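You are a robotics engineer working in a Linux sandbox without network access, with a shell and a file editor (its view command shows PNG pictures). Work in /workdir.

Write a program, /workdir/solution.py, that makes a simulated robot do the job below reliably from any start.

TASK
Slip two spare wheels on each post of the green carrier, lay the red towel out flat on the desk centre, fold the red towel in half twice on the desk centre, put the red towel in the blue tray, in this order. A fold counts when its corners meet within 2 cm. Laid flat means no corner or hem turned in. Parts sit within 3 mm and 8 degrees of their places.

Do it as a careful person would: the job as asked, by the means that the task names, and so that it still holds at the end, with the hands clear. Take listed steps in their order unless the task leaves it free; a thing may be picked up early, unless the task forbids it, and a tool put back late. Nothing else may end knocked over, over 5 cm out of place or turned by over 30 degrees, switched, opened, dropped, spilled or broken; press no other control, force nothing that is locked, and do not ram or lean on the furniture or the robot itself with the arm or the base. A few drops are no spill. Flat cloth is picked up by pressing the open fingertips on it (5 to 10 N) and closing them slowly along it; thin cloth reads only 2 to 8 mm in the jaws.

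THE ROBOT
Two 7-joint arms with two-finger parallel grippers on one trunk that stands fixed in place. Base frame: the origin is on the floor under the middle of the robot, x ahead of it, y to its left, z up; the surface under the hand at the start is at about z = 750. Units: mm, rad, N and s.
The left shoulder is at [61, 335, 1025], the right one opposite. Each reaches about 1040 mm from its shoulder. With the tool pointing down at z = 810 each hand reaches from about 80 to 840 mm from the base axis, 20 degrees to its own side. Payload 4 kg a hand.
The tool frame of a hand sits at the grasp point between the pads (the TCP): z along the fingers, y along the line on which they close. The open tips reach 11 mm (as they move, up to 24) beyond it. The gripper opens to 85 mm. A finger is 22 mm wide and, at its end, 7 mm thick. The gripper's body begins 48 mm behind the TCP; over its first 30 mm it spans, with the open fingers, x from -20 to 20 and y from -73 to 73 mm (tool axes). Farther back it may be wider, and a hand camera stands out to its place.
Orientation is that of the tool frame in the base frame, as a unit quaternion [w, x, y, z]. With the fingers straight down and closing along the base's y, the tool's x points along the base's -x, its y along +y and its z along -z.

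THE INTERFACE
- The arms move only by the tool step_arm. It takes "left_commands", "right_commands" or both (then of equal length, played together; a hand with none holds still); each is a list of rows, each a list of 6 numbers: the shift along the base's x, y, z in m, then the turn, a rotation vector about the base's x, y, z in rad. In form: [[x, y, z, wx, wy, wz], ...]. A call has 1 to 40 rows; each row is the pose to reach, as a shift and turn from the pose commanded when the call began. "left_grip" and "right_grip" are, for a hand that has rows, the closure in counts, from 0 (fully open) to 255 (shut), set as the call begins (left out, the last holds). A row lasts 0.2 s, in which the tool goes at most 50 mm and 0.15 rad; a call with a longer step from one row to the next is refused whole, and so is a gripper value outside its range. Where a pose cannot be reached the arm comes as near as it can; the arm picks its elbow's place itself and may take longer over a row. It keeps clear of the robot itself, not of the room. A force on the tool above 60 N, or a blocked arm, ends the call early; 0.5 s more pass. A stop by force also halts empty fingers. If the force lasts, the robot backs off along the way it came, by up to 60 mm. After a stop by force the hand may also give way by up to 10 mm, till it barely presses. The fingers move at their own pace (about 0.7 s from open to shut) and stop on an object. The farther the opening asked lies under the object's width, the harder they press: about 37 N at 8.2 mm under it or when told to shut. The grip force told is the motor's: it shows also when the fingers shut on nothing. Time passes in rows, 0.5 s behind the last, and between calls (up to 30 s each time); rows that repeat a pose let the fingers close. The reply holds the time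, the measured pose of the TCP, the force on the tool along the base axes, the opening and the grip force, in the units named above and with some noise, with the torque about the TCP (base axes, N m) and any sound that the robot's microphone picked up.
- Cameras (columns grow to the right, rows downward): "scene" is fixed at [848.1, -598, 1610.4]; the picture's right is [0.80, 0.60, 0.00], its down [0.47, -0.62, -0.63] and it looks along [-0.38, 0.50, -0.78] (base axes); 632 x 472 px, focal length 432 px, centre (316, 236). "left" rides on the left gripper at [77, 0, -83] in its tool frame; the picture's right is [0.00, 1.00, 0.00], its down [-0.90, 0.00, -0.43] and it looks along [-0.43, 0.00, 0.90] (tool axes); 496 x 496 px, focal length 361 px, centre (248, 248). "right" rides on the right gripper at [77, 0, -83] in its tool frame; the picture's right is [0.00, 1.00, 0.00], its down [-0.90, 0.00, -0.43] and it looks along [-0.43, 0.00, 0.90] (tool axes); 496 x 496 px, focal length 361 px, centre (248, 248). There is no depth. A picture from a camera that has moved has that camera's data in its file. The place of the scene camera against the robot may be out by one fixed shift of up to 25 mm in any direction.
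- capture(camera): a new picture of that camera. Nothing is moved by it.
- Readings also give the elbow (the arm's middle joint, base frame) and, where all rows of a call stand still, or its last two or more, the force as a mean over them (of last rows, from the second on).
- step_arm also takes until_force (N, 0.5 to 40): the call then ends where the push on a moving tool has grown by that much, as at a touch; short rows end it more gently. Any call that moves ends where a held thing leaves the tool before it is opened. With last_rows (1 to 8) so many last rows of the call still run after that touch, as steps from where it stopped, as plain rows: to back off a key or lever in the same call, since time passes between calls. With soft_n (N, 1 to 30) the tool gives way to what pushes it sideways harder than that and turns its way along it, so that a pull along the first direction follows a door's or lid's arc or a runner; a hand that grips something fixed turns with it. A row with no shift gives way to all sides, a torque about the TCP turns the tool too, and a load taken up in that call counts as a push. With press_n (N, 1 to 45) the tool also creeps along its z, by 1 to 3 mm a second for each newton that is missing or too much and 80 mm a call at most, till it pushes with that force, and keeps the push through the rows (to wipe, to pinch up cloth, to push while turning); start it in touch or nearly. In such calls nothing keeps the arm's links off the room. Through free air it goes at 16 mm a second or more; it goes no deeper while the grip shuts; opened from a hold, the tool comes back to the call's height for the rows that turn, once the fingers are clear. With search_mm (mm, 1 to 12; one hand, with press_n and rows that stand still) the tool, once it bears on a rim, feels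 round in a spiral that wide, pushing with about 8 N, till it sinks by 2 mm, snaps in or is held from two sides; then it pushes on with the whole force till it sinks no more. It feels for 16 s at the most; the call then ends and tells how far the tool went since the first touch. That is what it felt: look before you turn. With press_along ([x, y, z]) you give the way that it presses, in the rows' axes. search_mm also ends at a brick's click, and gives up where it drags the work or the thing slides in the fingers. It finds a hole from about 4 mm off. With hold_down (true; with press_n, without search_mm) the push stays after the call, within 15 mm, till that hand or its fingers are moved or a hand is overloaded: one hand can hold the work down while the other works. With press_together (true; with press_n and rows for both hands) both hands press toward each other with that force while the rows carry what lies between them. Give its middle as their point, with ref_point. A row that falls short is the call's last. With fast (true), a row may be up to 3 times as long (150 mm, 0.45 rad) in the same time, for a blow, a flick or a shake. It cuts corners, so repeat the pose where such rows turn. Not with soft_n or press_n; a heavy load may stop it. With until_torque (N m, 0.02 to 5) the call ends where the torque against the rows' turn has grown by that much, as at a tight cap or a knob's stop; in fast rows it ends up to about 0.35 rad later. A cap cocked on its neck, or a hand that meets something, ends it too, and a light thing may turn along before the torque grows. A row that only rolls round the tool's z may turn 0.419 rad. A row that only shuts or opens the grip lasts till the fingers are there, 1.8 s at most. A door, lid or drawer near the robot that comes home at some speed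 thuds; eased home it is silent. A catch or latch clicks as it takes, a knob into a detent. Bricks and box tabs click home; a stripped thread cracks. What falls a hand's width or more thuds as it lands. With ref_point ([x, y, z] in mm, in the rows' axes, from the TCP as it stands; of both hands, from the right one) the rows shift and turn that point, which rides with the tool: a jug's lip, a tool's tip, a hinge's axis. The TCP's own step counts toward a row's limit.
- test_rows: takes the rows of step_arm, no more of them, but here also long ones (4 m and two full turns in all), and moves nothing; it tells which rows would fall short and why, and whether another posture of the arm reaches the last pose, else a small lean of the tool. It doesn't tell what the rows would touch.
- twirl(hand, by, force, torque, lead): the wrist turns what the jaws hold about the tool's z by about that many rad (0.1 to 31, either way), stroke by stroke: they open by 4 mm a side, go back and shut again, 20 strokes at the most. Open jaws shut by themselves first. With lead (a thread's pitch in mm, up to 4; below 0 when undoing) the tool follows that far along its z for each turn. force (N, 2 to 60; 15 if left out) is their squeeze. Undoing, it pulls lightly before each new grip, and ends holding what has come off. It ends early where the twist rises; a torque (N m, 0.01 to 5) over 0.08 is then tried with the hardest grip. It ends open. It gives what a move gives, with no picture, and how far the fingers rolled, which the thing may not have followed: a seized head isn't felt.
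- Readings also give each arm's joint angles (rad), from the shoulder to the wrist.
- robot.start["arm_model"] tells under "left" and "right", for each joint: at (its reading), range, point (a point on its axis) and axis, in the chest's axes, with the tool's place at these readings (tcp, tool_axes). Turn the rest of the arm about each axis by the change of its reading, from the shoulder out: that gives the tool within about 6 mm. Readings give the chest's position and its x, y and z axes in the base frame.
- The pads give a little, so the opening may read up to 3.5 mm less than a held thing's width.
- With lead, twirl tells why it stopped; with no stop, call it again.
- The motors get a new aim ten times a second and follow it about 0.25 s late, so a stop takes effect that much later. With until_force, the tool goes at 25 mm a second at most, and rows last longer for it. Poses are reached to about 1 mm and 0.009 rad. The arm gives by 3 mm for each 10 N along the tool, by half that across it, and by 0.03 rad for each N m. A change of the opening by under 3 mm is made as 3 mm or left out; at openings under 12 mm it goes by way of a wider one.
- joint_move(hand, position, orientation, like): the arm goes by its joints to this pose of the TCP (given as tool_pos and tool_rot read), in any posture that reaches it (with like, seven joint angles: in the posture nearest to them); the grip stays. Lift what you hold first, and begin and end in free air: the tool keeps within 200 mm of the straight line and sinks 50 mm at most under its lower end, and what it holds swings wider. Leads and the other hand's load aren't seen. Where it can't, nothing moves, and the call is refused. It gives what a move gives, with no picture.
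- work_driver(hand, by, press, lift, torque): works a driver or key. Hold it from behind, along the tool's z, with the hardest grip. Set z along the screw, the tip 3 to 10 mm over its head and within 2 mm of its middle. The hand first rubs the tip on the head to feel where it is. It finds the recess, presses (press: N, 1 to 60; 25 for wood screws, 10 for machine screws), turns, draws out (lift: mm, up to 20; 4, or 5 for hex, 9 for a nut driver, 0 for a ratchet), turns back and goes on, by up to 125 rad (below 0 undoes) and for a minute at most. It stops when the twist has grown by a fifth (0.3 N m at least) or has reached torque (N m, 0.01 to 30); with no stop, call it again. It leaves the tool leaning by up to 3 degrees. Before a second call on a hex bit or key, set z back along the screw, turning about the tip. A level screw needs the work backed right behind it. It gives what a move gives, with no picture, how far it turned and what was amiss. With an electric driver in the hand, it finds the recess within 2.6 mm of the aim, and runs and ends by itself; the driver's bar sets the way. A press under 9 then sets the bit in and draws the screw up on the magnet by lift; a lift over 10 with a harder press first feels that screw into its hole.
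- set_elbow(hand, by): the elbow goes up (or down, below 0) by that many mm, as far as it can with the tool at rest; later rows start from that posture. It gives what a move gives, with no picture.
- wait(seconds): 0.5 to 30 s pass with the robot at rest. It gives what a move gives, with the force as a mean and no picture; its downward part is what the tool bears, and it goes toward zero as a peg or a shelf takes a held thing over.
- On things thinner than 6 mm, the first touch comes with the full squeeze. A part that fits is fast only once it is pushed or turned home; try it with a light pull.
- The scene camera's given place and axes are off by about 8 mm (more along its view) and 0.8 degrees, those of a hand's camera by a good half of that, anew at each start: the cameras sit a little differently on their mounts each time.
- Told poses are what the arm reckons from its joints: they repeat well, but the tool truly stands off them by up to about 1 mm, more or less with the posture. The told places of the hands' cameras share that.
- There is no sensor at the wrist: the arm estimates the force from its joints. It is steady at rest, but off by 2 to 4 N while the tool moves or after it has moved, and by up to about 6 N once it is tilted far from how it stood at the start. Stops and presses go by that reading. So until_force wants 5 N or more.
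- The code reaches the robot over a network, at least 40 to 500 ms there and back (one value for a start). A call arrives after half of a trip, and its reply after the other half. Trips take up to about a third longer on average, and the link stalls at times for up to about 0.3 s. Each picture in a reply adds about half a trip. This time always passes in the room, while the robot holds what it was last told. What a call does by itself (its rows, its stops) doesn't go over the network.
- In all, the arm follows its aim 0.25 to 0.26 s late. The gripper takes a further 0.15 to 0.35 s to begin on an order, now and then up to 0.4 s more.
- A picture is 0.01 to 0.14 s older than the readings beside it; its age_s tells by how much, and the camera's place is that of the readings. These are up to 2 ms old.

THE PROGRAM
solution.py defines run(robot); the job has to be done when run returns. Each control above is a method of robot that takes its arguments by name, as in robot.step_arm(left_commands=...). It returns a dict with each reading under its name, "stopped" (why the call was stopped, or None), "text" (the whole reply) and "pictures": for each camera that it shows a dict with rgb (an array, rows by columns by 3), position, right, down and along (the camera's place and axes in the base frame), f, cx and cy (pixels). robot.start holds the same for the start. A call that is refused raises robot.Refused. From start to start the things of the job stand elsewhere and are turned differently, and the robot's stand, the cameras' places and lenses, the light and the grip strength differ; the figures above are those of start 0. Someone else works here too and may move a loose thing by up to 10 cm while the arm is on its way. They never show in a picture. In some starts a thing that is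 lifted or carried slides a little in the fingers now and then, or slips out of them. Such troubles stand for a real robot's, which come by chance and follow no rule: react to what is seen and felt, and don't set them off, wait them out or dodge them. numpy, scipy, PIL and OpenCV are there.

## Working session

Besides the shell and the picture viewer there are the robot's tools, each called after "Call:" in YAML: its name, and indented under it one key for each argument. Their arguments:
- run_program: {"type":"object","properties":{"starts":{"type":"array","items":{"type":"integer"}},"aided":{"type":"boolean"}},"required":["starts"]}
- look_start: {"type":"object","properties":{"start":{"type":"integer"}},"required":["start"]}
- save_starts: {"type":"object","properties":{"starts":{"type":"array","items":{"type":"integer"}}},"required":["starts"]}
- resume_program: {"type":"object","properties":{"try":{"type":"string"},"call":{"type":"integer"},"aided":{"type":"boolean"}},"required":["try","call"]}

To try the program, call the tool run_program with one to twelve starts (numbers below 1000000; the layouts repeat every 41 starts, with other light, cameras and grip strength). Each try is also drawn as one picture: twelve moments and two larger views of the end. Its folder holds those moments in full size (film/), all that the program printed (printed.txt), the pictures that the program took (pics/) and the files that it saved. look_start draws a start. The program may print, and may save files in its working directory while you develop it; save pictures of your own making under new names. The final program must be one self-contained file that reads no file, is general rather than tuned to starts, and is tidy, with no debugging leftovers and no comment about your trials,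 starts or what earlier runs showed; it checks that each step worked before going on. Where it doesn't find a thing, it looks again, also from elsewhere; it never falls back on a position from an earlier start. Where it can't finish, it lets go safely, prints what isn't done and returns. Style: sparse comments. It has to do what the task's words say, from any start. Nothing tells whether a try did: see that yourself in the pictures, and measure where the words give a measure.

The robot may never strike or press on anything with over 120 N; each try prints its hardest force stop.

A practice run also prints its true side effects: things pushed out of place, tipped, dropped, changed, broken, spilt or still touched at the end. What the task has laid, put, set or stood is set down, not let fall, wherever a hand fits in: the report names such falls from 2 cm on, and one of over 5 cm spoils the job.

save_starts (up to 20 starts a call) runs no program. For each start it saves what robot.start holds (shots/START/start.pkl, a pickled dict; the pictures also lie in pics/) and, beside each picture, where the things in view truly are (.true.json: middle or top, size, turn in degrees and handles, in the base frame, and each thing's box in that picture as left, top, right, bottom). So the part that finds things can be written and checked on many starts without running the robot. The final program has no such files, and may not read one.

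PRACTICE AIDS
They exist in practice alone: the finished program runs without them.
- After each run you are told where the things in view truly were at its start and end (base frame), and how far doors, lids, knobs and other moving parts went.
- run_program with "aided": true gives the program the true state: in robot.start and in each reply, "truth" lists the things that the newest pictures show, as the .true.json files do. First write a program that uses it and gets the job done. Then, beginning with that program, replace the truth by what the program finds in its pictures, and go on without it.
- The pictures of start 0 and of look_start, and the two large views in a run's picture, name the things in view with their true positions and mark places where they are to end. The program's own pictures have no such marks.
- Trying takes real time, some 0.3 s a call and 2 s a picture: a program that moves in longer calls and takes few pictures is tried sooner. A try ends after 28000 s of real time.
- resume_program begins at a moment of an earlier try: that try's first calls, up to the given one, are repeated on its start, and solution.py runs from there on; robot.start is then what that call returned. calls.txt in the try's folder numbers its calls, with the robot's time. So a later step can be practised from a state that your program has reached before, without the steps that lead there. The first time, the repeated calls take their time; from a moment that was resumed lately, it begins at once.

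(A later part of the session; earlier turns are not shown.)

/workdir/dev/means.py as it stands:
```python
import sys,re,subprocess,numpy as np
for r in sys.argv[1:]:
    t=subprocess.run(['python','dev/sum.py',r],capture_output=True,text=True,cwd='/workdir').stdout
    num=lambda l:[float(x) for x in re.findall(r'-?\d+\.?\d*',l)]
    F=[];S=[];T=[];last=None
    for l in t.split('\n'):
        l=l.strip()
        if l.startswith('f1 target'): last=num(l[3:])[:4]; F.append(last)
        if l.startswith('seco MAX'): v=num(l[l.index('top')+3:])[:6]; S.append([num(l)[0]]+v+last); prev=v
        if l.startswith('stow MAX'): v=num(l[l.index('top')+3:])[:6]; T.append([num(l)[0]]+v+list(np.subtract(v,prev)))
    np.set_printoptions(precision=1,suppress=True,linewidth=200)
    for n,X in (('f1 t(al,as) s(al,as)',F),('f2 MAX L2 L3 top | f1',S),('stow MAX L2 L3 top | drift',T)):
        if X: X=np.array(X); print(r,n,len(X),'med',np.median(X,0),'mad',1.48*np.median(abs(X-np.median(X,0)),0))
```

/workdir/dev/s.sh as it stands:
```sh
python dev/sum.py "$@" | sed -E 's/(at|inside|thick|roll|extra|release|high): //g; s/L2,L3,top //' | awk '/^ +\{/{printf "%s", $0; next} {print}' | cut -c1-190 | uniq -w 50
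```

Call:
run_program:
  starts: [93,96,97,98,102,92,94,91,5,26,46,67]
  aided: true

```text
start 93: the program ran to its end; ended at 704 s after 334 calls; force stops 0; side effects: none; picture: runs/065_start93/film.png
truly, at the start (base frame, mm): green wheel carrier middle [769.0, -214.0, 788.0], turned 79.0 degrees; white-rimmed spare wheel middle [561.0, -197.0, 768.0], turned -163.0 degrees; white-rimmed spare wheel middle [622.0, -340.0, 768.0], turned 87.0 degrees; white-rimmed spare wheel middle [545.0, -314.0, 766.0], turned -134.0 degrees; white-rimmed spare wheel middle [710.0, -351.0, 767.0], turned -69.0 degrees; red towel middle [713.0, 117.0, 769.0], its own corners [[699.0, 169.0, 753.0], [611.0, 73.0, 757.0], [826.0, 41.0, 753.0], [675.0, 247.0, 773.0]], 27% lying open; desk centre top [715.0, 60.0, 750.0], turned -90.0 degrees; pit tray top [650.0, 399.0, 754.0], turned -87.0 degrees; small plywood board middle [665.0, -265.0, 753.0], turned -90.0 degrees
truly, at the end (base frame, mm): green wheel carrier middle [769.0, -214.0, 788.0], turned 79.0 degrees; white-rimmed spare wheel middle [561.0, -197.0, 768.0], turned -163.0 degrees; white-rimmed spare wheel middle [622.0, -340.0, 768.0], turned 87.0 degrees; white-rimmed spare wheel middle [545.0, -314.0, 766.0], turned -134.0 degrees; white-rimmed spare wheel middle [710.0, -351.0, 767.0], turned -69.0 degrees; red towel middle [656.0, 395.0, 770.0], its own corners [[755.0, 455.0, 757.0], [744.0, 438.0, 757.0], [746.0, 427.0, 757.0], [753.0, 448.0, 771.0]], 25% lying open; desk centre top [715.0, 60.0, 750.0], turned -90.0 degrees; pit tray top [651.0, 399.0, 754.0], turned -87.0 degrees; blue tray middle [651.0, 399.0, 765.0], turned -87.0 degrees
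truly, parts that move: shock absorber rod slides from 0 (shut) to 11 (open) mm: -0 at the start, -0 to -0 on the way, -0 at the end; right suspension arm turns from 0 (shut) to 22 (open) degrees: -0 at the start, -0 to -0 on the way, -0 at the end; pinion shaft turns from 0 (shut) to 360 (open) degrees: -0 at the start, -0 to -0 on the way, -0 at the end; parts scale tare button slides from 0 (shut) to 2 (open) mm: -0 at the start, -0 to -0 on the way, -0 at the end; crown gear turns from 0 (shut) to 360 (open) degrees: -0 at the start, -0 to -0 on the way, -0 at the end
END 704.1

start 96: the program ran to its end; ended at 633 s after 303 calls; force stops 0; side effects: none; picture: runs/065_start96/film.png
truly, at the start (base frame, mm): green wheel carrier middle [609.0, -335.0, 789.0], turned -88.0 degrees; white-rimmed spare wheel middle [419.0, -287.0, 767.0], turned 102.0 degrees; white-rimmed spare wheel middle [465.0, -424.0, 767.0], turned -58.0 degrees; white-rimmed spare wheel middle [533.0, -295.0, 768.0], turned -88.0 degrees; white-rimmed spare wheel middle [536.0, -379.0, 768.0], turned -88.0 degrees; red towel middle [526.0, -107.0, 774.0], its own corners [[524.0, -92.0, 753.0], [466.0, -201.0, 759.0], [598.0, -111.0, 781.0], [421.0, 4.0, 753.0]], 27% lying open; desk centre top [565.0, -40.0, 750.0], turned -90.0 degrees; pit tray top [495.0, 305.0, 754.0], turned -93.0 degrees; small plywood board middle [534.0, -337.0, 753.0], turned -88.0 degrees; wheel nut middle [665.0, -465.0, 780.0], turned -70.0 degrees; wheel nut middle [665.0, -510.0, 780.0], turned -120.0 degrees; hub carrier middle [668.0, -464.0, 766.0], turned -70.0 degrees; hub carrier middle [667.0, -511.0, 766.0], turned -120.0 degrees; model shock absorber middle [667.0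, -565.0, 757.0], turned -90.0 degrees; shock absorber rod middle [692.0, -565.0, 757.0], slid to -0.0 (shut 0.0, open 11.0); drive shaft middle [728.0, -390.0, 753.0], turned -94.0 degrees
truly, at the end (base frame, mm): green wheel carrier middle [609.0, -335.0, 789.0], turned -88.0 degrees; white-rimmed spare wheel middle [419.0, -287.0, 767.0], turned 102.0 degrees; white-rimmed spare wheel middle [465.0, -424.0, 767.0], turned -58.0 degrees; white-rimmed spare wheel middle [533.0, -295.0, 768.0], turned -88.0 degrees; white-rimmed spare wheel middle [536.0, -379.0, 768.0], turned -88.0 degrees; red towel middle [490.0, 305.0, 769.0], its own corners [[592.0, 355.0, 764.0], [577.0, 361.0, 762.0], [584.0, 353.0, 757.0], [585.0, 352.0, 778.0]], 25% lying open; desk centre top [565.0, -40.0, 750.0], turned -90.0 degrees; pit tray top [495.0, 305.0, 754.0], turned -93.0 degrees; blue tray middle [495.0, 305.0, 765.0], turned -93.0 degrees; instruction sheet middle [485.0, 700.0, 750.0], its own corners [[373.0, 763.0, 750.0], [388.0, 615.0, 750.0], [597.0, 637.0, 750.0], [582.0, 785.0, 750.0]], 100% lying open; parts scale tare button middle [679.0, 545.0, 769.0], slid to -0.0 (shut 0.0, open 2.0); 3 mm silver hex key middle [712.0, 359.0, 751.0], turned -10.0 degrees
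truly, parts that move: shock absorber rod slides from 0 (shut) to 11 (open) mm: -0 at the start, -0 to -0 on the way, -0 at the end; parts scale tare button slides from 0 (shut) to 2 (open) mm: -0 at the start, -0 to -0 on the way, -0 at the end; right suspension arm turns from 0 (shut) to 22 (open) degrees: -0 at the start, -0 to -0 on the way, -0 at the end; pinion shaft turns from 0 (shut) to 360 (open) degrees: -0 at the start, -0 to -0 on the way, -0 at the end; crown gear turns from 0 (shut) to 360 (open) degrees: -0 at the start, -0 to -0 on the way, -0 at the end
END 632.4

start 97: the program ran to its end; ended at 534 s after 240 calls; force stops 0; side effects: none; picture: runs/065_start97/film.png
truly, at the start (base frame, mm): green wheel carrier middle [675.0, -245.0, 787.0], turned -176.0 degrees; white-rimmed spare wheel middle [493.0, -205.0, 768.0], turned 81.0 degrees; white-rimmed spare wheel middle [466.0, -285.0, 768.0], turned -139.0 degrees; white-rimmed spare wheel middle [565.0, -173.0, 768.0], turned -90.0 degrees; white-rimmed spare wheel middle [550.0, -301.0, 767.0], turned 27.0 degrees; red towel middle [662.0, 90.0, 769.0], its own corners [[650.0, 129.0, 753.0], [571.0, 28.0, 753.0], [760.0, 6.0, 753.0], [652.0, 234.0, 753.0]], 30% lying open; desk centre top [615.0, 110.0, 750.0], turned -90.0 degrees; pit tray top [546.0, 437.0, 754.0], turned -92.0 degrees; small plywood board middle [565.0, -215.0, 753.0], turned -90.0 degrees; blue tray middle [546.0, 437.0, 765.0], turned -92.0 degrees; wheel nut middle [715.0, -315.0, 780.0], turned -70.0 degrees
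truly, at the end (base frame, mm): green wheel carrier middle [675.0, -245.0, 787.0], turned -176.0 degrees; white-rimmed spare wheel middle [493.0, -205.0, 768.0], turned 81.0 degrees; white-rimmed spare wheel middle [466.0, -285.0, 768.0], turned -139.0 degrees; white-rimmed spare wheel middle [565.0, -173.0, 768.0], turned -90.0 degrees; white-rimmed spare wheel middle [550.0, -301.0, 767.0], turned 27.0 degrees; red towel middle [621.0, 68.0, 754.0], its own corners [[440.0, -82.0, 753.0], [419.0, 194.0, 756.0], [763.0, 214.0, 762.0], [770.0, -49.0, 774.0]], 92% lying open; desk centre top [615.0, 110.0, 750.0], turned -90.0 degrees; pit tray top [546.0, 437.0, 754.0], turned -92.0 degrees; blue tray middle [546.0, 437.0, 765.0], turned -92.0 degrees
truly, parts that move: shock absorber rod slides from 0 (shut) to 11 (open) mm: -0 at the start, -0 to -0 on the way, -0 at the end; tester switch slides from 0 (shut) to 10 (open) mm: 0 at the start, 0 to 0 on the way, 0 at the end; right suspension arm turns from 0 (shut) to 22 (open) degrees: -0 at the start, -0 to -0 on the way, -0 at the end; parts scale tare button slides from 0 (shut) to 2 (open) mm: -0 at the start, -0 to -0 on the way, -0 at the end
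Not done: time
END 533.0

start 98: the program ran to its end; ended at 549 s after 245 calls; force stops 0; side effects: none; picture: runs/065_start98/film.png
truly, at the start (base frame, mm): green wheel carrier middle [752.0, -170.0, 789.0], turned -80.0 degrees; white-rimmed spare wheel middle [594.0, -154.0, 768.0], turned -80.0 degrees; white-rimmed spare wheel middle [613.0, -248.0, 768.0], turned 47.0 degrees; white-rimmed spare wheel middle [671.0, -141.0, 768.0], turned -80.0 degrees; white-rimmed spare wheel middle [685.0, -224.0, 768.0], turned -80.0 degrees; red towel middle [703.0, 147.0, 767.0], its own corners [[679.0, 179.0, 753.0], [599.0, 86.0, 756.0], [817.0, 55.0, 753.0], [756.0, 318.0, 753.0]], 36% lying open; desk centre top [715.0, 110.0, 750.0], turned -90.0 degrees; pit tray top [650.0, 422.0, 754.0], turned -87.0 degrees; small plywood board middle [678.0, -182.0, 753.0], turned -80.0 degrees
truly, at the end (base frame, mm): green wheel carrier middle [752.0, -170.0, 789.0], turned -80.0 degrees; white-rimmed spare wheel middle [594.0, -154.0, 768.0], turned -80.0 degrees; white-rimmed spare wheel middle [613.0, -248.0, 768.0], turned 47.0 degrees; white-rimmed spare wheel middle [671.0, -141.0, 768.0], turned -80.0 degrees; white-rimmed spare wheel middle [685.0, -224.0, 768.0], turned -80.0 degrees; red towel middle [713.0, 130.0, 753.0], its own corners [[910.0, -1.0, 756.0], [912.0, 265.0, 753.0], [520.0, 265.0, 753.0], [521.0, -12.0, 753.0]], 99% lying open; desk centre top [715.0, 110.0, 750.0], turned -90.0 degrees; pit tray top [650.0, 422.0, 754.0], turned -87.0 degrees; blue tray middle [650.0, 422.0, 765.0], turned -87.0 degrees
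truly, parts that move: tester switch slides from 0 (shut) to 10 (open) mm: 0 at the start, 0 to 0 on the way, 0 at the end; shock absorber rod slides from 0 (shut) to 11 (open) mm: -0 at the start, -0 to -0 on the way, -0 at the end; right suspension arm turns from 0 (shut) to 22 (open) degrees: -0 at the start, -0 to -0 on the way, -0 at the end
Not done: time
END 548.9

start 102: the program ran to its end; ended at 517 s after 272 calls; force stops 0; side effects: none; picture: runs/065_start102/film.png
truly, at the start (base frame, mm): green wheel carrier middle [590.0, -365.0, 789.0], turned -90.0 degrees; white-rimmed spare wheel middle [437.0, -273.0, 766.0], turned 27.0 degrees; white-rimmed spare wheel middle [435.0, -361.0, 768.0], turned -163.0 degrees; white-rimmed spare wheel middle [515.0, -323.0, 768.0], turned -90.0 degrees; white-rimmed spare wheel middle [515.0, -407.0, 768.0], turned -90.0 degrees; red towel middle [555.0, -120.0, 774.0], its own corners [[547.0, -73.0, 753.0], [459.0, -168.0, 759.0], [641.0, -149.0, 753.0], [499.0, -20.0, 753.0]], 23% lying open; desk centre top [565.0, -40.0, 750.0], turned -90.0 degrees; pit tray top [506.0, 293.0, 754.0], turned -88.0 degrees; small plywood board middle [515.0, -365.0, 753.0], turned -90.0 degrees; wheel nut middle [665.0, -465.0, 780.0], turned -70.0 degrees; wheel nut middle [665.0, -510.0, 780.0], turned -120.0 degrees; hub carrier middle [668.0, -464.0, 766.0], turned -70.0 degrees; hub carrier middle [667.0, -512.0, 766.0], turned -120.0 degrees; blue tray middle [506.0, 293.0, 765.0], turned -88.0 degrees; model shock absorber middle [666.0, -565.0, 757.0], turned -90.0 degrees; drive shaft middle [728.0, -390.0, 753.0], turned -94.0 degrees
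truly, at the end (base frame, mm): green wheel carrier middle [590.0, -365.0, 789.0], turned -90.0 degrees; white-rimmed spare wheel middle [437.0, -273.0, 766.0], turned 27.0 degrees; white-rimmed spare wheel middle [435.0, -361.0, 768.0], turned -163.0 degrees; white-rimmed spare wheel middle [515.0, -323.0, 768.0], turned -90.0 degrees; white-rimmed spare wheel middle [515.0, -407.0, 768.0], turned -90.0 degrees; red towel middle [602.0, -60.0, 756.0], its own corners [[704.0, -183.0, 770.0], [684.0, 88.0, 763.0], [692.0, 77.0, 754.0], [699.0, -193.0, 758.0]], 51% lying open; desk centre top [565.0, -40.0, 750.0], turned -90.0 degrees; pit tray top [506.0, 293.0, 754.0], turned -88.0 degrees; gearbox cover middle [838.0, -182.0, 761.0], turned 176.0 degrees; black screw middle [850.0, -65.0, 752.0], turned 176.0 degrees; small plywood board middle [515.0, -365.0, 753.0], turned -90.0 degrees; black screw middle [850.0, -40.0, 752.0], turned 176.0 degrees; black screw middle [850.0, -17.0, 752.0], turned 176.0 degrees; black screw middle [853.0, -3.0, 752.0], turned 130.0 degrees; drive shaft middle [728.0, -390.0, 753.0], turned -94.0 degrees; drive shaft middle [750.0, -390.0, 753.0], turned -84.0 degrees
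truly, parts that move: parts scale tare button slides from 0 (shut) to 2 (open) mm: -0 at the start, -0 to -0 on the way, -0 at the end; right suspension arm turns from 0 (shut) to 22 (open) degrees: -0 at the start, -0 to -0 on the way, -0 at the end; pinion shaft turns from 0 (shut) to 360 (open) degrees: -0 at the start, -0 to -0 on the way, -0 at the end; crown gear turns from 0 (shut) to 360 (open) degrees: -0 at the start, -0 to -0 on the way, -0 at the end
END 517.4

start 92: the program ran to its end; ended at 679 s after 333 calls; force stops 0; side effects: none; picture: runs/065_start92/film.png
truly, at the start (base frame, mm): green wheel carrier middle [730.0, -283.0, 789.0], turned -98.0 degrees; white-rimmed spare wheel middle [578.0, -213.0, 768.0], turned 69.0 degrees; white-rimmed spare wheel middle [572.0, -332.0, 768.0], turned 162.0 degrees; white-rimmed spare wheel middle [652.0, -217.0, 768.0], turned 81.0 degrees; white-rimmed spare wheel middle [650.0, -315.0, 768.0], turned -98.0 degrees; red towel middle [718.0, 65.0, 773.0], its own corners [[699.0, 120.0, 753.0], [621.0, 9.0, 755.0], [796.0, 54.0, 753.0], [655.0, 170.0, 753.0]], 24% lying open; desk centre top [715.0, 60.0, 750.0], turned -90.0 degrees; pit tray top [642.0, 421.0, 754.0], turned -89.0 degrees
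truly, at the end (base frame, mm): green wheel carrier middle [730.0, -283.0, 789.0], turned -98.0 degrees; white-rimmed spare wheel middle [578.0, -213.0, 768.0], turned 69.0 degrees; white-rimmed spare wheel middle [572.0, -332.0, 768.0], turned 162.0 degrees; white-rimmed spare wheel middle [652.0, -217.0, 768.0], turned 81.0 degrees; white-rimmed spare wheel middle [650.0, -315.0, 768.0], turned -98.0 degrees; red towel middle [646.0, 417.0, 768.0], its own corners [[731.0, 484.0, 762.0], [732.0, 487.0, 768.0], [731.0, 469.0, 774.0], [734.0, 478.0, 757.0]], 25% lying open; desk centre top [715.0, 60.0, 750.0], turned -90.0 degrees; pit tray top [642.0, 421.0, 754.0], turned -89.0 degrees; blue tray middle [642.0, 421.0, 765.0], turned -89.0 degrees
truly, parts that move: shock absorber rod slides from 0 (shut) to 11 (open) mm: -0 at the start, -0 to -0 on the way, -0 at the end; tester knob turns from 0 (shut) to 135 (open) degrees: 45 at the start, 45 to 45 on the way, 45 at the end; right suspension arm turns from 0 (shut) to 22 (open) degrees: -0 at the start, -0 to -0 on the way, -0 at the end; parts scale tare button slides from 0 (shut) to 2 (open) mm: -0 at the start, -0 to -0 on the way, -0 at the end
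END 678.6

start 94: the program ran to its end; ended at 570 s after 277 calls; force stops 0; side effects: none; picture: runs/065_start94/film.png
truly, at the start (base frame, mm): green wheel carrier middle [663.0, -210.0, 788.0], turned -113.0 degrees; white-rimmed spare wheel middle [449.0, -178.0, 766.0], turned 155.0 degrees; white-rimmed spare wheel middle [462.0, -277.0, 768.0], turned 83.0 degrees; white-rimmed spare wheel middle [563.0, -189.0, 768.0], turned 41.0 degrees; white-rimmed spare wheel middle [555.0, -304.0, 768.0], turned -96.0 degrees; red towel middle [605.0, 78.0, 769.0], its own corners [[599.0, 122.0, 753.0], [493.0, 63.0, 760.0], [683.0, -40.0, 753.0], [662.0, 216.0, 753.0]], 32% lying open; pit tray top [554.0, 423.0, 754.0], turned -86.0 degrees; small plywood board middle [559.0, -262.0, 753.0], turned -96.0 degrees; wheel nut middle [715.0, -365.0, 780.0], turned -70.0 degrees; wheel nut middle [715.0, -410.0, 780.0], turned -120.0 degrees; hub carrier middle [718.0, -364.0, 766.0], turned -70.0 degrees; hub carrier middle [717.0, -412.0, 766.0], turned -120.0 degrees
truly, at the end (base frame, mm): green wheel carrier middle [663.0, -210.0, 788.0], turned -113.0 degrees; white-rimmed spare wheel middle [563.0, -189.0, 768.0], turned 41.0 degrees; red towel middle [558.0, 417.0, 766.0], its own corners [[652.0, 453.0, 774.0], [655.0, 469.0, 759.0], [653.0, 467.0, 764.0], [655.0, 469.0, 771.0]], 26% lying open; desk centre top [615.0, 60.0, 750.0], turned -90.0 degrees; pit tray top [554.0, 423.0, 754.0], turned -86.0 degrees; blue tray middle [554.0, 423.0, 765.0], turned -86.0 degrees
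truly, parts that move: tester knob turns from 0 (shut) to 135 (open) degrees: 45 at the start, 45 to 45 on the way, 45 at the end; shock absorber rod slides from 0 (shut) to 11 (open) mm: -0 at the start, -0 to -0 on the way, -0 at the end; right suspension arm turns from 0 (shut) to 22 (open) degrees: -0 at the start, -0 to -0 on the way, -0 at the end; parts scale tare button slides from 0 (shut) to 2 (open) mm: -0 at the start, -0 to -0 on the way, -0 at the end; crown gear turns from 0 (shut) to 360 (open) degrees: -0 at the start, -0 to -0 on the way, -0 at the end
END 569.2

start 91: the program ran to its end; ended at 494 s after 249 calls; force stops 0; side effects: none; picture: runs/065_start91/film.png
truly, at the start (base frame, mm): green wheel carrier middle [640.0, -365.0, 789.0], turned -90.0 degrees; white-rimmed spare wheel middle [461.0, -278.0, 767.0], turned -160.0 degrees; white-rimmed spare wheel middle [476.0, -356.0, 768.0], turned -103.0 degrees; white-rimmed spare wheel middle [560.0, -296.0, 768.0], turned 11.0 degrees; white-rimmed spare wheel middle [568.0, -422.0, 768.0], turned 84.0 degrees; red towel middle [615.0, 38.0, 770.0], its own corners [[614.0, 59.0, 753.0], [543.0, -52.0, 760.0], [749.0, 36.0, 753.0], [520.0, 137.0, 762.0]], 28% lying open; desk centre top [615.0, -40.0, 750.0], turned -90.0 degrees; pit tray top [551.0, 281.0, 754.0], turned -95.0 degrees; small plywood board middle [565.0, -365.0, 753.0], turned -90.0 degrees; wheel nut middle [715.0, -465.0, 780.0], turned -70.0 degrees; wheel nut middle [715.0, -510.0, 780.0], turned -120.0 degrees; hub carrier middle [718.0, -464.0, 766.0], turned -70.0 degrees; hub carrier middle [717.0, -511.0, 766.0], turned -120.0 degrees; drive shaft middle [778.0, -390.0, 753.0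], turned -94.0 degrees; drive shaft middle [800.0, -390.0, 753.0], turned -84.0 degrees; tester switch middle [790.0, -540.0, 780.0], slid to 0.0 (shut 0.0, open 10.0)
truly, at the end (base frame, mm): green wheel carrier middle [640.0, -365.0, 789.0], turned -90.0 degrees; white-rimmed spare wheel middle [461.0, -278.0, 767.0], turned -160.0 degrees; white-rimmed spare wheel middle [476.0, -356.0, 768.0], turned -103.0 degrees; white-rimmed spare wheel middle [560.0, -296.0, 768.0], turned 11.0 degrees; white-rimmed spare wheel middle [568.0, -422.0, 768.0], turned 84.0 degrees; red towel middle [600.0, -48.0, 756.0], its own corners [[707.0, -168.0, 770.0], [678.0, 101.0, 761.0], [684.0, 90.0, 754.0], [701.0, -175.0, 754.0]], 51% lying open; desk centre top [615.0, -40.0, 750.0], turned -90.0 degrees; pit tray top [551.0, 281.0, 754.0], turned -95.0 degrees; gearbox cover middle [888.0, -182.0, 761.0], turned 176.0 degrees; small plywood board middle [565.0, -365.0, 753.0], turned -90.0 degrees; drive shaft middle [778.0, -390.0, 753.0], turned -94.0 degrees; drive shaft middle [800.0, -390.0, 753.0], turned -84.0 degrees; 2 mm black hex key middle [850.0, 75.0, 751.0], turned -102.0 degrees; model rear wing middle [890.0, -400.0, 781.0], turned -6.0 degrees; hub carrier middle [718.0, -464.0, 766.0], turned -70.0 degrees; right suspension arm middle [992.0, 19.0, 779.0], turned to -0.0 degrees (shut 0.0, open 22.0)
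truly, parts that move: tester switch slides from 0 (shut) to 10 (open) mm: 0 at the start, 0 to 0 on the way, 0 at the end; parts scale tare button slides from 0 (shut) to 2 (open) mm: -0 at the start, -0 to -0 on the way, -0 at the end; right suspension arm turns from 0 (shut) to 22 (open) degrees: -0 at the start, -0 to -0 on the way, -0 at the end
END 494.2

start 5: the program ran to its end; ended at 578 s after 263 calls; force stops 0; side effects: none; picture: runs/065_start5/film.png
truly, at the start (base frame, mm): green wheel carrier middle [301.0, -746.0, 789.0], turned -135.0 degrees; white-rimmed spare wheel middle [182.0, -586.0, 766.0], turned -162.0 degrees; white-rimmed spare wheel middle [163.0, -668.0, 768.0], turned -135.0 degrees; white-rimmed spare wheel middle [305.0, -629.0, 767.0], turned 136.0 degrees; white-rimmed spare wheel middle [218.0, -723.0, 768.0], turned -135.0 degrees; red towel middle [459.0, -464.0, 769.0], its own corners [[468.0, -439.0, 753.0], [350.0, -452.0, 753.0], [481.0, -593.0, 753.0], [544.0, -352.0, 753.0]], 29% lying open; desk centre top [513.0, -499.0, 750.0], turned -135.0 degrees; pit tray top [708.0, -215.0, 754.0], turned -135.0 degrees; small plywood board middle [247.0, -693.0, 753.0], turned -135.0 degrees; wheel nut middle [283.0, -870.0, 780.0], turned -115.0 degrees; wheel nut middle [251.0, -902.0, 780.0], turned -165.0 degrees; hub carrier middle [285.0, -871.0, 766.0], turned -115.0 degrees; hub carrier middle [252.0, -904.0, 766.0], turned -165.0 degrees; model shock absorber middle [213.0, -942.0, 757.0], turned -135.0 degrees; drive shaft middle [380.0, -861.0, 753.0], turned -139.0 degrees
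truly, at the end (base frame, mm): green wheel carrier middle [301.0, -746.0, 789.0], turned -135.0 degrees; white-rimmed spare wheel middle [182.0, -586.0, 766.0], turned -162.0 degrees; white-rimmed spare wheel middle [163.0, -668.0, 768.0], turned -135.0 degrees; white-rimmed spare wheel middle [305.0, -629.0, 767.0], turned 136.0 degrees; white-rimmed spare wheel middle [218.0, -723.0, 768.0], turned -135.0 degrees; red towel middle [492.0, -533.0, 753.0], its own corners [[728.0, -541.0, 753.0], [572.0, -759.0, 759.0], [253.0, -526.0, 753.0], [413.0, -304.0, 762.0]], 100% lying open; desk centre top [513.0, -499.0, 750.0], turned -135.0 degrees; pit tray top [708.0, -215.0, 754.0], turned -135.0 degrees
truly, parts that move: shock absorber rod slides from 0 (shut) to 11 (open) mm: -0 at the start, -0 to -0 on the way, -0 at the end; right suspension arm turns from 0 (shut) to 22 (open) degrees: -0 at the start, -0 to -0 on the way, -0 at the end; crown gear turns from 0 (shut) to 360 (open) degrees: -0 at the start, -0 to -0 on the way, -0 at the end
Not done: time
END 577.8

start 26: the program ran to its end; ended at 583 s after 259 calls; force stops 0; side effects: none; picture: runs/065_start26/film.png
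truly, at the start (base frame, mm): green wheel carrier middle [294.0, -819.0, 788.0], turned 48.0 degrees; white-rimmed spare wheel middle [251.0, -588.0, 766.0], turned -116.0 degrees; white-rimmed spare wheel middle [178.0, -688.0, 768.0], turned -50.0 degrees; white-rimmed spare wheel middle [369.0, -697.0, 768.0], turned 180.0 degrees; white-rimmed spare wheel middle [253.0, -758.0, 768.0], turned -135.0 degrees; red towel middle [493.0, -527.0, 768.0], its own corners [[509.0, -500.0, 753.0], [394.0, -458.0, 756.0], [484.0, -667.0, 754.0], [632.0, -461.0, 753.0]], 33% lying open; desk centre top [548.0, -534.0, 750.0], turned -135.0 degrees; pit tray top [716.0, -279.0, 754.0], turned -142.0 degrees; small plywood board middle [283.0, -728.0, 753.0], turned -135.0 degrees; wheel nut middle [318.0, -905.0, 780.0], turned -115.0 degrees; wheel nut middle [287.0, -937.0, 780.0], turned -165.0 degrees; hub carrier middle [321.0, -906.0, 766.0], turned -115.0 degrees; hub carrier middle [287.0, -940.0, 766.0], turned -165.0 degrees; model shock absorber middle [249.0, -977.0, 757.0], turned -135.0 degrees; shock absorber rod middle [267.0, -995.0, 757.0], slid to -0.0 (shut 0.0, open 11.0); model shock absorber middle [224.0, -1002.0, 757.0], turned -135.0 degrees
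truly, at the end (base frame, mm): green wheel carrier middle [294.0, -819.0, 788.0], turned 48.0 degrees; white-rimmed spare wheel middle [251.0, -588.0, 766.0], turned -116.0 degrees; white-rimmed spare wheel middle [178.0, -688.0, 768.0], turned -50.0 degrees; white-rimmed spare wheel middle [370.0, -697.0, 768.0], turned 179.0 degrees; white-rimmed spare wheel middle [253.0, -758.0, 768.0], turned -135.0 degrees; red towel middle [559.0, -599.0, 753.0], its own corners [[478.0, -802.0, 753.0], [325.0, -591.0, 754.0], [612.0, -376.0, 756.0], [791.0, -580.0, 753.0]], 95% lying open; desk centre top [548.0, -534.0, 750.0], turned -135.0 degrees; pit tray top [716.0, -279.0, 754.0], turned -142.0 degrees
truly, parts that move: shock absorber rod slides from 0 (shut) to 11 (open) mm: -0 at the start, -0 to -0 on the way, -0 at the end
Not done: time
END 582.5

start 46: the program ran to its end; ended at 534 s after 240 calls; force stops 0; side effects: none; picture: runs/065_start46/film.png
truly, at the start (base frame, mm): green wheel carrier middle [301.0, -746.0, 789.0], turned -135.0 degrees; white-rimmed spare wheel middle [182.0, -586.0, 766.0], turned -162.0 degrees; white-rimmed spare wheel middle [163.0, -667.0, 768.0], turned -135.0 degrees; white-rimmed spare wheel middle [305.0, -629.0, 767.0], turned 136.0 degrees; white-rimmed spare wheel middle [218.0, -723.0, 768.0], turned -135.0 degrees; red towel middle [459.0, -464.0, 769.0], its own corners [[468.0, -439.0, 753.0], [350.0, -452.0, 753.0], [481.0, -593.0, 753.0], [544.0, -352.0, 753.0]], 29% lying open; desk centre top [513.0, -498.0, 750.0], turned -135.0 degrees; pit tray top [708.0, -215.0, 754.0], turned -135.0 degrees
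truly, at the end (base frame, mm): green wheel carrier middle [301.0, -746.0, 789.0], turned -135.0 degrees; white-rimmed spare wheel middle [182.0, -586.0, 766.0], turned -162.0 degrees; white-rimmed spare wheel middle [163.0, -667.0, 768.0], turned -135.0 degrees; white-rimmed spare wheel middle [305.0, -629.0, 767.0], turned 136.0 degrees; white-rimmed spare wheel middle [218.0, -723.0, 768.0], turned -135.0 degrees; red towel middle [495.0, -516.0, 766.0], its own corners [[417.0, -425.0, 753.0], [441.0, -396.0, 767.0], [661.0, -655.0, 753.0], [581.0, -527.0, 753.0]], 33% lying open; desk centre top [513.0, -498.0, 750.0], turned -135.0 degrees; pit tray top [708.0, -215.0, 754.0], turned -135.0 degrees
truly, parts that move: shock absorber rod slides from 0 (shut) to 11 (open) mm: -0 at the start, -0 to -0 on the way, -0 at the end; right suspension arm turns from 0 (shut) to 22 (open) degrees: -0 at the start, -0 to -0 on the way, -0 at the end; parts scale tare button slides from 0 (shut) to 2 (open) mm: -0 at the start, -0 to -0 on the way, -0 at the end
Not done: time
END 533.9

start 67: the program ran to its end; ended at 550 s after 243 calls; force stops 0; side effects: none; picture: runs/065_start67/film.png
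truly, at the start (base frame, mm): green wheel carrier middle [294.0, -819.0, 788.0], turned 48.0 degrees; white-rimmed spare wheel middle [251.0, -588.0, 766.0], turned -116.0 degrees; white-rimmed spare wheel middle [178.0, -688.0, 768.0], turned -50.0 degrees; white-rimmed spare wheel middle [369.0, -697.0, 768.0], turned 180.0 degrees; white-rimmed spare wheel middle [253.0, -758.0, 768.0], turned -135.0 degrees; red towel middle [493.0, -527.0, 768.0], its own corners [[509.0, -500.0, 753.0], [394.0, -458.0, 756.0], [484.0, -667.0, 754.0], [632.0, -461.0, 753.0]], 33% lying open; desk centre top [548.0, -534.0, 750.0], turned -135.0 degrees; pit tray top [716.0, -279.0, 754.0], turned -142.0 degrees; small plywood board middle [283.0, -728.0, 753.0], turned -135.0 degrees; wheel nut middle [318.0, -905.0, 780.0], turned -115.0 degrees; wheel nut middle [287.0, -937.0, 780.0], turned -165.0 degrees; hub carrier middle [321.0, -906.0, 766.0], turned -115.0 degrees; blue tray middle [716.0, -279.0, 765.0], turned -142.0 degrees; hub carrier middle [287.0, -940.0, 766.0], turned -165.0 degrees
truly, at the end (base frame, mm): green wheel carrier middle [294.0, -820.0, 788.0], turned 48.0 degrees; white-rimmed spare wheel middle [256.0, -587.0, 766.0], turned -177.0 degrees; white-rimmed spare wheel middle [178.0, -688.0, 768.0], turned -50.0 degrees; white-rimmed spare wheel middle [369.0, -697.0, 768.0], turned 180.0 degrees; white-rimmed spare wheel middle [253.0, -758.0, 768.0], turned -135.0 degrees; red towel middle [544.0, -583.0, 761.0], its own corners [[531.0, -431.0, 765.0], [567.0, -624.0, 759.0], [587.0, -593.0, 753.0], [349.0, -601.0, 754.0]], 48% lying open; desk centre top [548.0, -534.0, 750.0], turned -135.0 degrees; pit tray top [716.0, -279.0, 754.0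], turned -142.0 degrees
truly, parts that move: shock absorber rod slides from 0 (shut) to 11 (open) mm: -0 at the start, -0 to -0 on the way, -0 at the end; right suspension arm turns from 0 (shut) to 22 (open) degrees: -0 at the start, -0 to -0 on the way, -0 at the end; crown gear turns from 0 (shut) to 360 (open) degrees: -0 at the start, -0 to -0 on the way, -0 at the end; left suspension arm turns from 0 (shut) to 22 (open) degrees: -0 at the start, -0 to -0 on the way, -0 at the end
Not done: time
END 550.0
```

```bash
cd /workdir; bash dev/s.sh 065 2>&1 | cut -c1-200; python dev/means.py 065; grep -H "  stop" runs/065_*/log.txt | grep -v "changed by as much\|held thing left" | cut -c1-130; grep -h "parted" runs/065_*/log.txt | cut -c17- | tr '\n' ';'
```

```text
== 5  
  rounds 22rrrrrr2222 unfinished
== 26  
  rounds 2rr2rr2r2rrr2 unfinished
== 46  rounds 22
   f1 target [-1,3] source [1,7] jaws 4 4 dims [403,400,137,135]  has  gap [8. 7.]
   seco MAX 17 jaws 8 [[1,4],[-4,15],[2,-1]] z [3,8,24,24] dims [196,213,139,134]  has  gap [17. 15.]
   stow MAX 20 jaws 16 [[-6,8],[-7,19],[6,5]] z [7,10,20,24] dims [193,211,147,135]  has  gap [17.]  in tray [111.  79.] : parted 98 98 : parted 168 176 
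  rounds 2r2r unfinished
== 67  : parted 145 150 : parted 130 134 
  rounds 2r2rr22r2r2r unfinished
== 91  : parted 172 185 rounds 22
   f1 target [-7,8] source [0,16] jaws 4 4 dims [191,197,283,282]  has  gap [12. 15.]
   second_fold False jaws 5 8 rounds 22
   f1 target [-4,7] source [2,18] jaws 4 4 dims [195,199,282,288]  has  gap [ 8. 17.]
   second_fold False jaws 4 13 rounds 22
   f1 target [-5,11] source [5,15] jaws 4 4 dims [194,199,283,285]  has  gap [12. 20.]
   second_fold False jaws 5 13 
== 92  : parted 168 184 rounds 2222
   f1 target [-5,10] source [0,14] jaws 4 4 dims [186,186,278,282]  has  gap [12. 11.]
  SHORT 267.9 ['left  the arm would meet the other arm; short by 13.0 mm and 0.01 rad)']
  SHORT 268.9 ['left  the arm would meet the other arm; short by 12.0 mm and 0.01 rad)']
  SHORT 271.5 ['left  the arm would meet the other arm; short by 15.0 mm and 0.0 rad)']
   seco MAX 19 jaws 7 8 [[-4,11],[-1,19],[0,3]] z [3,8,14,30] dims [187,202,139,150]  has  gap [16. 14.]
   stow MAX 38 jaws 16 [[4,31],[10,37],[13,29]] z [14,9,12,35] dims [195,199,143,98]  NOT  gap [7.]  in tray [113.  75.] : parted 110 111 : parted 147 184 rounds l222
   f1 target [2,13] source [4,10] jaws 4 4 dims [199,200,279,279]  has  gap [ 2. 14.]
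   seco MAX 21 jaws 6 9 [[2,12],[4,15],[-2,-5]] z [3,7,13,22] dims [178,197,135,148]  NOT  gap [22. 11.]
   stow MAX 18 jaws 18 [[-3,6],[-1,9],[-4,-9]] z [7,12,18,24] dims [182,197,137,130]  has  gap [18.]  in tray [111.  77.] 
== 93  : parted 156 186 rounds 222
   f1 target [2,9] source [2,12] jaws 4 4 dims [199,198,279,282]  has  gap [ 5. 10.]
   seco MAX 21 jaws 6 8 [[2,9],[4,13],[3,-8]] z [3,8,13,28] dims [192,200,132,149]  has  gap [21. 10.]
   stow MAX 19 jaws 17 [[6,5],[8,8],[7,-11]] z [7,12,18,24] dims [184,197,142,132]  has  gap [19.]  in tray [108.  81.] rounds l2222
   f1 target [0,10] source [5,14] jaws 4 4 dims [198,196,280,282]  has  gap [ 6. 17.]
   seco MAX 26 jaws 7 8 [[-3,11],[-1,26],[-5,18]] z [3,5,3,20] dims [195,193,141,150]  has  gap [ 8. 20.]
   stow MAX 29 jaws 16 [[-3,11],[7,28],[5,21]] z [7,7,7,21] dims [197,199,138,123]  has  gap [8.]  in tray [109.  79.] 
== 94  rounds 22
   f1 target [0,8] source [2,11] jaws 4 4 dims [200,198,279,282]  has  gap [ 3. 12.]
   seco MAX 21 jaws 7 10 [[-1,9],[5,8],[4,-11]] z [3,8,13,28] dims [206,197,132,144]  has  gap [17. 11.]
   stow MAX 21 jaws 18 [[1,6],[8,8],[9,-13]] z [7,12,17,24] dims [201,189,134,107]  NOT  gap [20.]  in tray [112.  77.] : parted 108 184 rounds l22
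   f1 target [-2,8] source [4,8] jaws 4 4 dims [187,185,280,281]  has  gap [ 4. 12.]
   seco MAX 15 jaws 7 6 [[1,7],[2,7],[-4,-7]] z [3,9,16,23] dims [192,197,132,145]  has  gap [14.  7.]
   stow MAX 16 jaws 18 [[-2,-2],[0,0],[-1,-16]] z [9,14,21,24] dims [181,198,136,134]  has  gap [13.]  in tray [108.  96.] 
== 96  : parted 176 186 rounds 222
   f1 target [-4,8] source [0,13] jaws 4 4 dims [186,186,279,284]  has  gap [ 8. 14.]
   seco MAX 17 jaws 6 8 [[-2,8],[-2,13],[-3,-4]] z [3,9,17,29] dims [198,198,135,149]  has  gap [13.  9.]
   stow MAX 13 jaws 18 [[-2,4],[5,9],[10,-3]] z [7,12,17,25] dims [186,191,135,82]  NOT  gap [18.]  in tray [108.  78.] : parted 90 91 : parted 139 181 rounds 222
   f1 target [-7,11] source [-6,15] jaws 4 4 dims [193,195,282,285]  has  gap [14. 13.]
  SHORT 549.8 ['left  the arm would meet the other arm; short by 10.0 mm and 0.0 rad)']
   seco MAX 13 jaws 6 8 [[-6,12],[4,7],[-4,3]] z [3,8,11,23] dims [188,190,139,138]  has  gap [4. 9.]
   stow MAX 18 jaws 18 [[-8,9],[8,1],[1,-1]] z [7,12,14,28] dims [190,166,138,120]  NOT  gap [7.]  in tray [104.  70.] 
== 97  rounds 22
   f1 target [-4,10] source [4,13] jaws 4 4 dims [187,185,281,281]  has  gap [12. 13.]
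   seco MAX 14 jaws 7 9 [[-5,11],[-3,14],[-4,1]] z [3,10,16,30] dims [195,198,135,144]  has  gap [10.  8.]
   stow MAX 8 jaws 17 [[-7,3],[-4,3],[-6,-4]] z [7,13,19,26] dims [190,198,134,125]  has  gap [7.]  in tray [108.  75.] : parted 157 183 : fold let go : parted 90 93 : parted 173 184 
  rounds l2222 unfinished
== 98  rounds 2
   f1 target [3,11] source [13,16] jaws 4 4 dims [199,191,280,282]  has  gap [ 3. 23.]
  SHORT 174.4 ["right  the arm can't take that pose from this posture; short by 0.0 mm and 0.07 rad)
  SHORT 175.9 ["right  the arm can't take that pose from this posture; short by 0.0 mm and 0.10 rad)
  SHORT 192.2 ['right  the arm would meet the other arm; short by 36.0 mm and 0.01 rad)']
   seco MAX 21 jaws 6 8 [[2,11],[10,18],[-1,11]] z [3,7,11,28] dims [192,201,136,144]  has  gap [11. 14.]
   stow False jaws 14 : parted 90 95 rounds 22
   f1 target [3,15] source [23,19] jaws 4 4 dims [197,190,278,273]  has  gap [ 2. 31.]
   second_fold False jaws 5 8 
  rounds 222 unfinished
== 102  : parted 156 184 rounds 22
   f1 target [-4,10] source [3,13] jaws 4 4 dims [187,186,280,284]  has  gap [ 4. 13.]
   seco MAX 15 jaws 12 9 [[-3,11],[0,11],[-5,-3]] z [3,10,17,22] dims [196,200,133,147]  has  gap [14.  7.]
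   stow MAX 10 jaws 16 [[3,-4],[5,-2],[1,-10]] z [7,12,18,26] dims [192,199,139,100]  NOT  gap [11.]  in tray [109.  72.] rounds 22222
   f1 target [-7,11] source [3,15] jaws 4 4 dims [195,198,282,286]  has  gap [16. 16.]
   second_fold False jaws 5 13 
065 f1 t(al,as) s(al,as) 17 med [-4. 10.  3. 14.] mad [4.4 1.5 3.  3. ]
065 f2 MAX L2 L3 top | f1 12 med [18.  -1.5 11.   1.  13.5 -2.5 -2.  -1.5 10.   2.5 13. ] mad [4.4 3.7 1.5 4.4 5.2 3.  7.4 3.7 1.5 2.2 2.2]
065 stow MAX L2 L3 top | drift 11 med [18. -2.  6.  5.  8.  5. -4.  0. -4.  4. -5.  5. -3.] mad [ 4.4  5.9  4.4  4.4 10.4  5.9 10.4  4.4  5.9  5.9  7.4  3.   5.9]
156 184;98 98;168 176;145 150;130 134;172 185;168 184;110 111;147 184;156 186;108 184;176 186;90 91;139 181;157 183;90 93;173 184;90 95;
```

```bash
cd /workdir; cat dev/plans2.py; python dev/plans2.py 065 5 26 46 67; for s in 5 26 46 67; do echo == $s; grep -E "^(pinched|taut|laid|hem|placed|shape 3|verdict|first_fold)" runs/065_start$s/log.txt | cut -c1-110 | sed -E 's/\[\(([0-9.]+),.*\(([0-9.]+),.*/\1 \2/; s/\{.left.: \(.*//; s/\{.right.: \(.*//' | tr '\n' '|' | sed 's/|shape/\nshape/g' | cut -c1-260; done
```

```text
import cv2,glob,numpy as np,sys
run=sys.argv[1]; n=14; rows=[]
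for s in sys.argv[2:]:
    F=sorted(glob.glob(f'/workdir/runs/{run}_start{s}/plan_*.jpg'))
    ims=[cv2.putText(cv2.resize(cv2.imread(f),(140,140),interpolation=cv2.INTER_AREA),s+' '+f[-9:-5],(3,12),0,.4,(255,0,0),1) for f in F]
    ims+=[ims[0]*0]*(-len(ims)%n)
    rows+=[np.hstack(ims[i:i+n]) for i in range(0,len(ims),n)]
cv2.imwrite('/tmp/a.png',np.vstack(rows))
== 5
shape 3 [124.21 141.37 205.52 220.71] 9.77 30887.0 85.61|pinched {'left': 4.0, 'right': 0.4}
shape 3 [129.48 138.64 206.04 226.33] 11.07 32744.0 90.11|pinched {'left': 4.3, 'right': 0.0}
shape 3 [146.02 158.37 224.35 232.47] 35.14 34639.0 89.13|pinched {'right': 4.8}|laid [4.0] 
shape 3 [167.71 218.69 311.84 459.96] 39.68 66939.0 210.42|pinched {'right': 4.0}|laid [4.0] 
shape 3 [147.83 243.59 319.49 448.76] 90.21 68200.0 252.14|pinched {'right': 4.3}|laid [4.3] 
shape 3 [ 97.37 166.53 353.22 410.75] 40.12 47004.0 105.39|pinched {'right': 4.0}|laid [4.0] 
shape 3 [139.17 164.37 281.9  328.67] 22.76 42403.0 153.47|pinched {'right': 0.0}
shape 3 [149.69 172.61 285.08 328.27] 35.57 42195.0 152.55|pinched {'right': 5.5}|laid [4.0] 
shape 3 [113.17 197.25 233.94 299.73] 24.67 44382.0 162.04|pinched {'left': 4.0, 'right': 4.3}|taut 276.55 4.0 3.6|laid [4.0, 3.6] |hem 219.70 226.78
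shape 3 [241.72 262.66 299.7  392.68] 10.07 85500.0 263.50|pinched {'left': 4.8, 'right': 4.0}|taut 233.38 4.3 4.0|laid [4.3, 4.0] |hem 215.88 251.24
shape 3 [244.34 248.8  398.05 401.23] 2.98 97173.0 236.90|pinched {'left': 6.5, 'right': 4.8}|taut 230.96 3.6 4.8|laid [3.6, 4.0] |hem 215.83 231.25
shape 3 [265.83 276.11 392.38 398.8 ] 3.13 109126.0 273.15|placed [  53.57  165.27   34.77 -110.2 ] [ 445.3   142.54  433.36 -123.02] 85.61|pinched {'left': 4.3, 'right': 4.0}|taut 253.19 3.6 4.0|laid [1.9, 4.0] |hem 218.54 229.59
shape 3 [270.95 274.33 399.24 401.68] 5.40 110086.0 270.94|placed [  -1.82   80.79   41.73 -190.06] [ 395.86  137.39  436.5  -130.5 ] 72.47|
== 26
shape 3 [111.76 192.4  217.37 246.98] 37.32 35337.0 102.31|pinched {'left': 3.2, 'right': 0.0}
shape 3 [120.77 152.43 227.74 256.56] 2.26 37958.0 95.63|pinched {'right': 4.3}|laid [4.3] 
shape 3 [ 89.32 210.19 331.35 351.5 ] 46.04 52967.0 191.51|pinched {'right': 4.3}|laid [4.3] 
shape 3 [137.15 238.39 248.11 331.95] 9.73 44644.0 188.80|pinched {'left': 4.3, 'right': 4.0}|taut 296.37 3.6 4.0|laid [3.6, 4.0] |hem 168.57 177.53
shape 3 [132.05 233.37 294.67 406.74] 25.00 54941.0 141.27|pinched {'right': 4.0}|laid [4.0] 
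shape 3 [254.4  274.66 300.68 342.32] 88.25 43222.0 182.08|pinched {'right': 3.2}|laid [2.9] 
shape 3 [168.68 182.38 242.45 424.8 ] 15.93 52076.0 212.12|pinched {'left': 0.0, 'right': 4.0}
shape 3 [175.26 186.67 237.97 418.91] 19.58 53957.0 225.17|pinched {'right': 4.3}|laid [4.0] 
shape 3 [113.34 239.37 323.62 395.73] 21.78 59987.0 204.20|pinched {'left': 5.2, 'right': 4.0}|taut 222.82 4.9 4.0|laid [4.3, 4.0] |hem 161.86 167.53
shape 3 [218.71 234.72 342.42 371.73] 10.47 78481.0 212.55|pinched {'right': 4.3}|laid [4.0] 
shape 3 [126.62 171.69 240.53 406.48] 20.66 42136.0 124.30|pinched {'right': 4.0}|laid [4.0] 
shape 3 [133.49 162.79 292.26 399.62] 41.54 49197.0 160.24|pinched {'right': 4.0}|laid [4.0] 
shape 3 [193.61 201.13 286.49 311.88] 58.87 43247.0 167.70|pinched {'left': 5.2, 'right': 5.2}|taut 300.54 5.2 5.2|laid [5.2, 5.2] |hem 170.13 165.32
shape 3 [268.59 275.42 360.75 375.7 ] 4.13 103715.0 272.79|
== 46
shape 3 [122.06 140.96 207.59 228.61] 16.41 30575.0 107.80|pinched {'left': 4.0, 'right': 4.0}|taut 235.47 2.5 3.2|laid [0.0, 3.2] 
shape 3 [150.49 244.79 279.88 382.97] 6.70 66790.0 112.37|pinched {'left': 3.6, 'right': 4.8}|taut 219.36 3.6 4.0|laid [3.6, 4.0] |hem 213.92 230.91
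shape 3 [271.94 275.06 392.94 400.26] 3.86 109694.0 270.26|placed [  12.44  140.76   10.12 -134.28] [ 405.36  136.84  410.38 -135.06] 104.42|pinched {'right': 4.4, 'left': 3.6}|first_fold True [ 423.5  -334.72  319.94 -424.19  686.3  -640.54  581.49 -726.28] [
shape 3 [140.45 152.73 200.75 218.4 ] 9.41 30615.0 141.70|pinched {'left': 4.4, 'right': 4.4}|verdict: parted 98 98|laid [4.0] 
shape 3 [138.92 163.78 257.48 282.38] 2.86 45335.0 147.92|pinched {'right': 4.4}|laid [4.4] 
shape 3 [155.22 182.14 299.15 356.97] 28.44 46363.0 149.20|pinched {'left': 3.2, 'right': 3.6}|verdict: parted 168 176|taut 184.34 2.5 3.6|laid [2.5, 3.6] |hem 210.20 229.74
shape 3 [156.32 208.15 227.86 350.2 ] 22.65 47364.0 128.53|pinched {'right': 4.4}|laid [3.6] 
shape 3 [ 84.79 187.82 252.25 425.46] 66.07 34161.0 176.23|
== 67
shape 3 [113.07 195.3  221.59 250.44] 39.75 35745.0 102.87|pinched {'left': 1.7, 'right': 0.0}
shape 3 [148.3  160.37 238.2  253.52] 34.22 37640.0 98.85|pinched {'right': 4.1}|laid [4.1] 
shape 3 [ 57.06 132.03 339.07 350.04] 7.63 39185.0 97.69|pinched {'left': 0.0, 'right': 4.3}
shape 3 [ 57.42 138.61 336.45 339.02] 3.58 40115.0 106.94|pinched {'right': 5.5}|laid [5.3] 
shape 3 [ 78.48 183.53 249.72 339.45] 21.79 41196.0 124.61|pinched {'right': 4.1}|laid [4.1] 
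shape 3 [170.31 171.14 196.   396.22] 23.18 39664.0 150.27|pinched {'left': 2.4, 'right': 6.0}|verdict: parted 145 150|laid [5.3] 
shape 3 [128.55 165.61 264.83 384.95] 15.63 38677.0 171.79|pinched {'left': 3.1, 'right': 6.5}|taut 273.44 2.9 6.0|laid [2.4, 6.5] |hem 163.48 164.93
shape 3 [ 86.37 166.48 293.91 450.67] 108.57 36803.0 117.20|pinched {'right': 4.1}|laid [3.6] 
shape 3 [161.9  163.73 242.47 298.23] 26.45 38095.0 174.88|pinched {'left': 4.3, 'right': 7.2}|verdict: parted 130 134|laid [6.7] 
shape 3 [137.48 163.1  247.02 293.05] 42.80 39075.0 123.54|pinched {'right': 4.3}|laid [4.3] 
shape 3 [159.49 185.2  185.9  426.49] 25.08 37528.0 118.94|pinched {'left': 3.6, 'right': 6.5}|taut 275.11 3.6 6.0|laid [3.6, 6.0] |hem 163.53 177.38
shape 3 [161.6  248.69 270.61 321.4 ] 3.61 56568.0 158.00|pinched {'right': 7.2}|laid [6.0] 
shape 3 [ 74.59 279.96 283.56 311.47] 18.60 51515.0 249.19|
```

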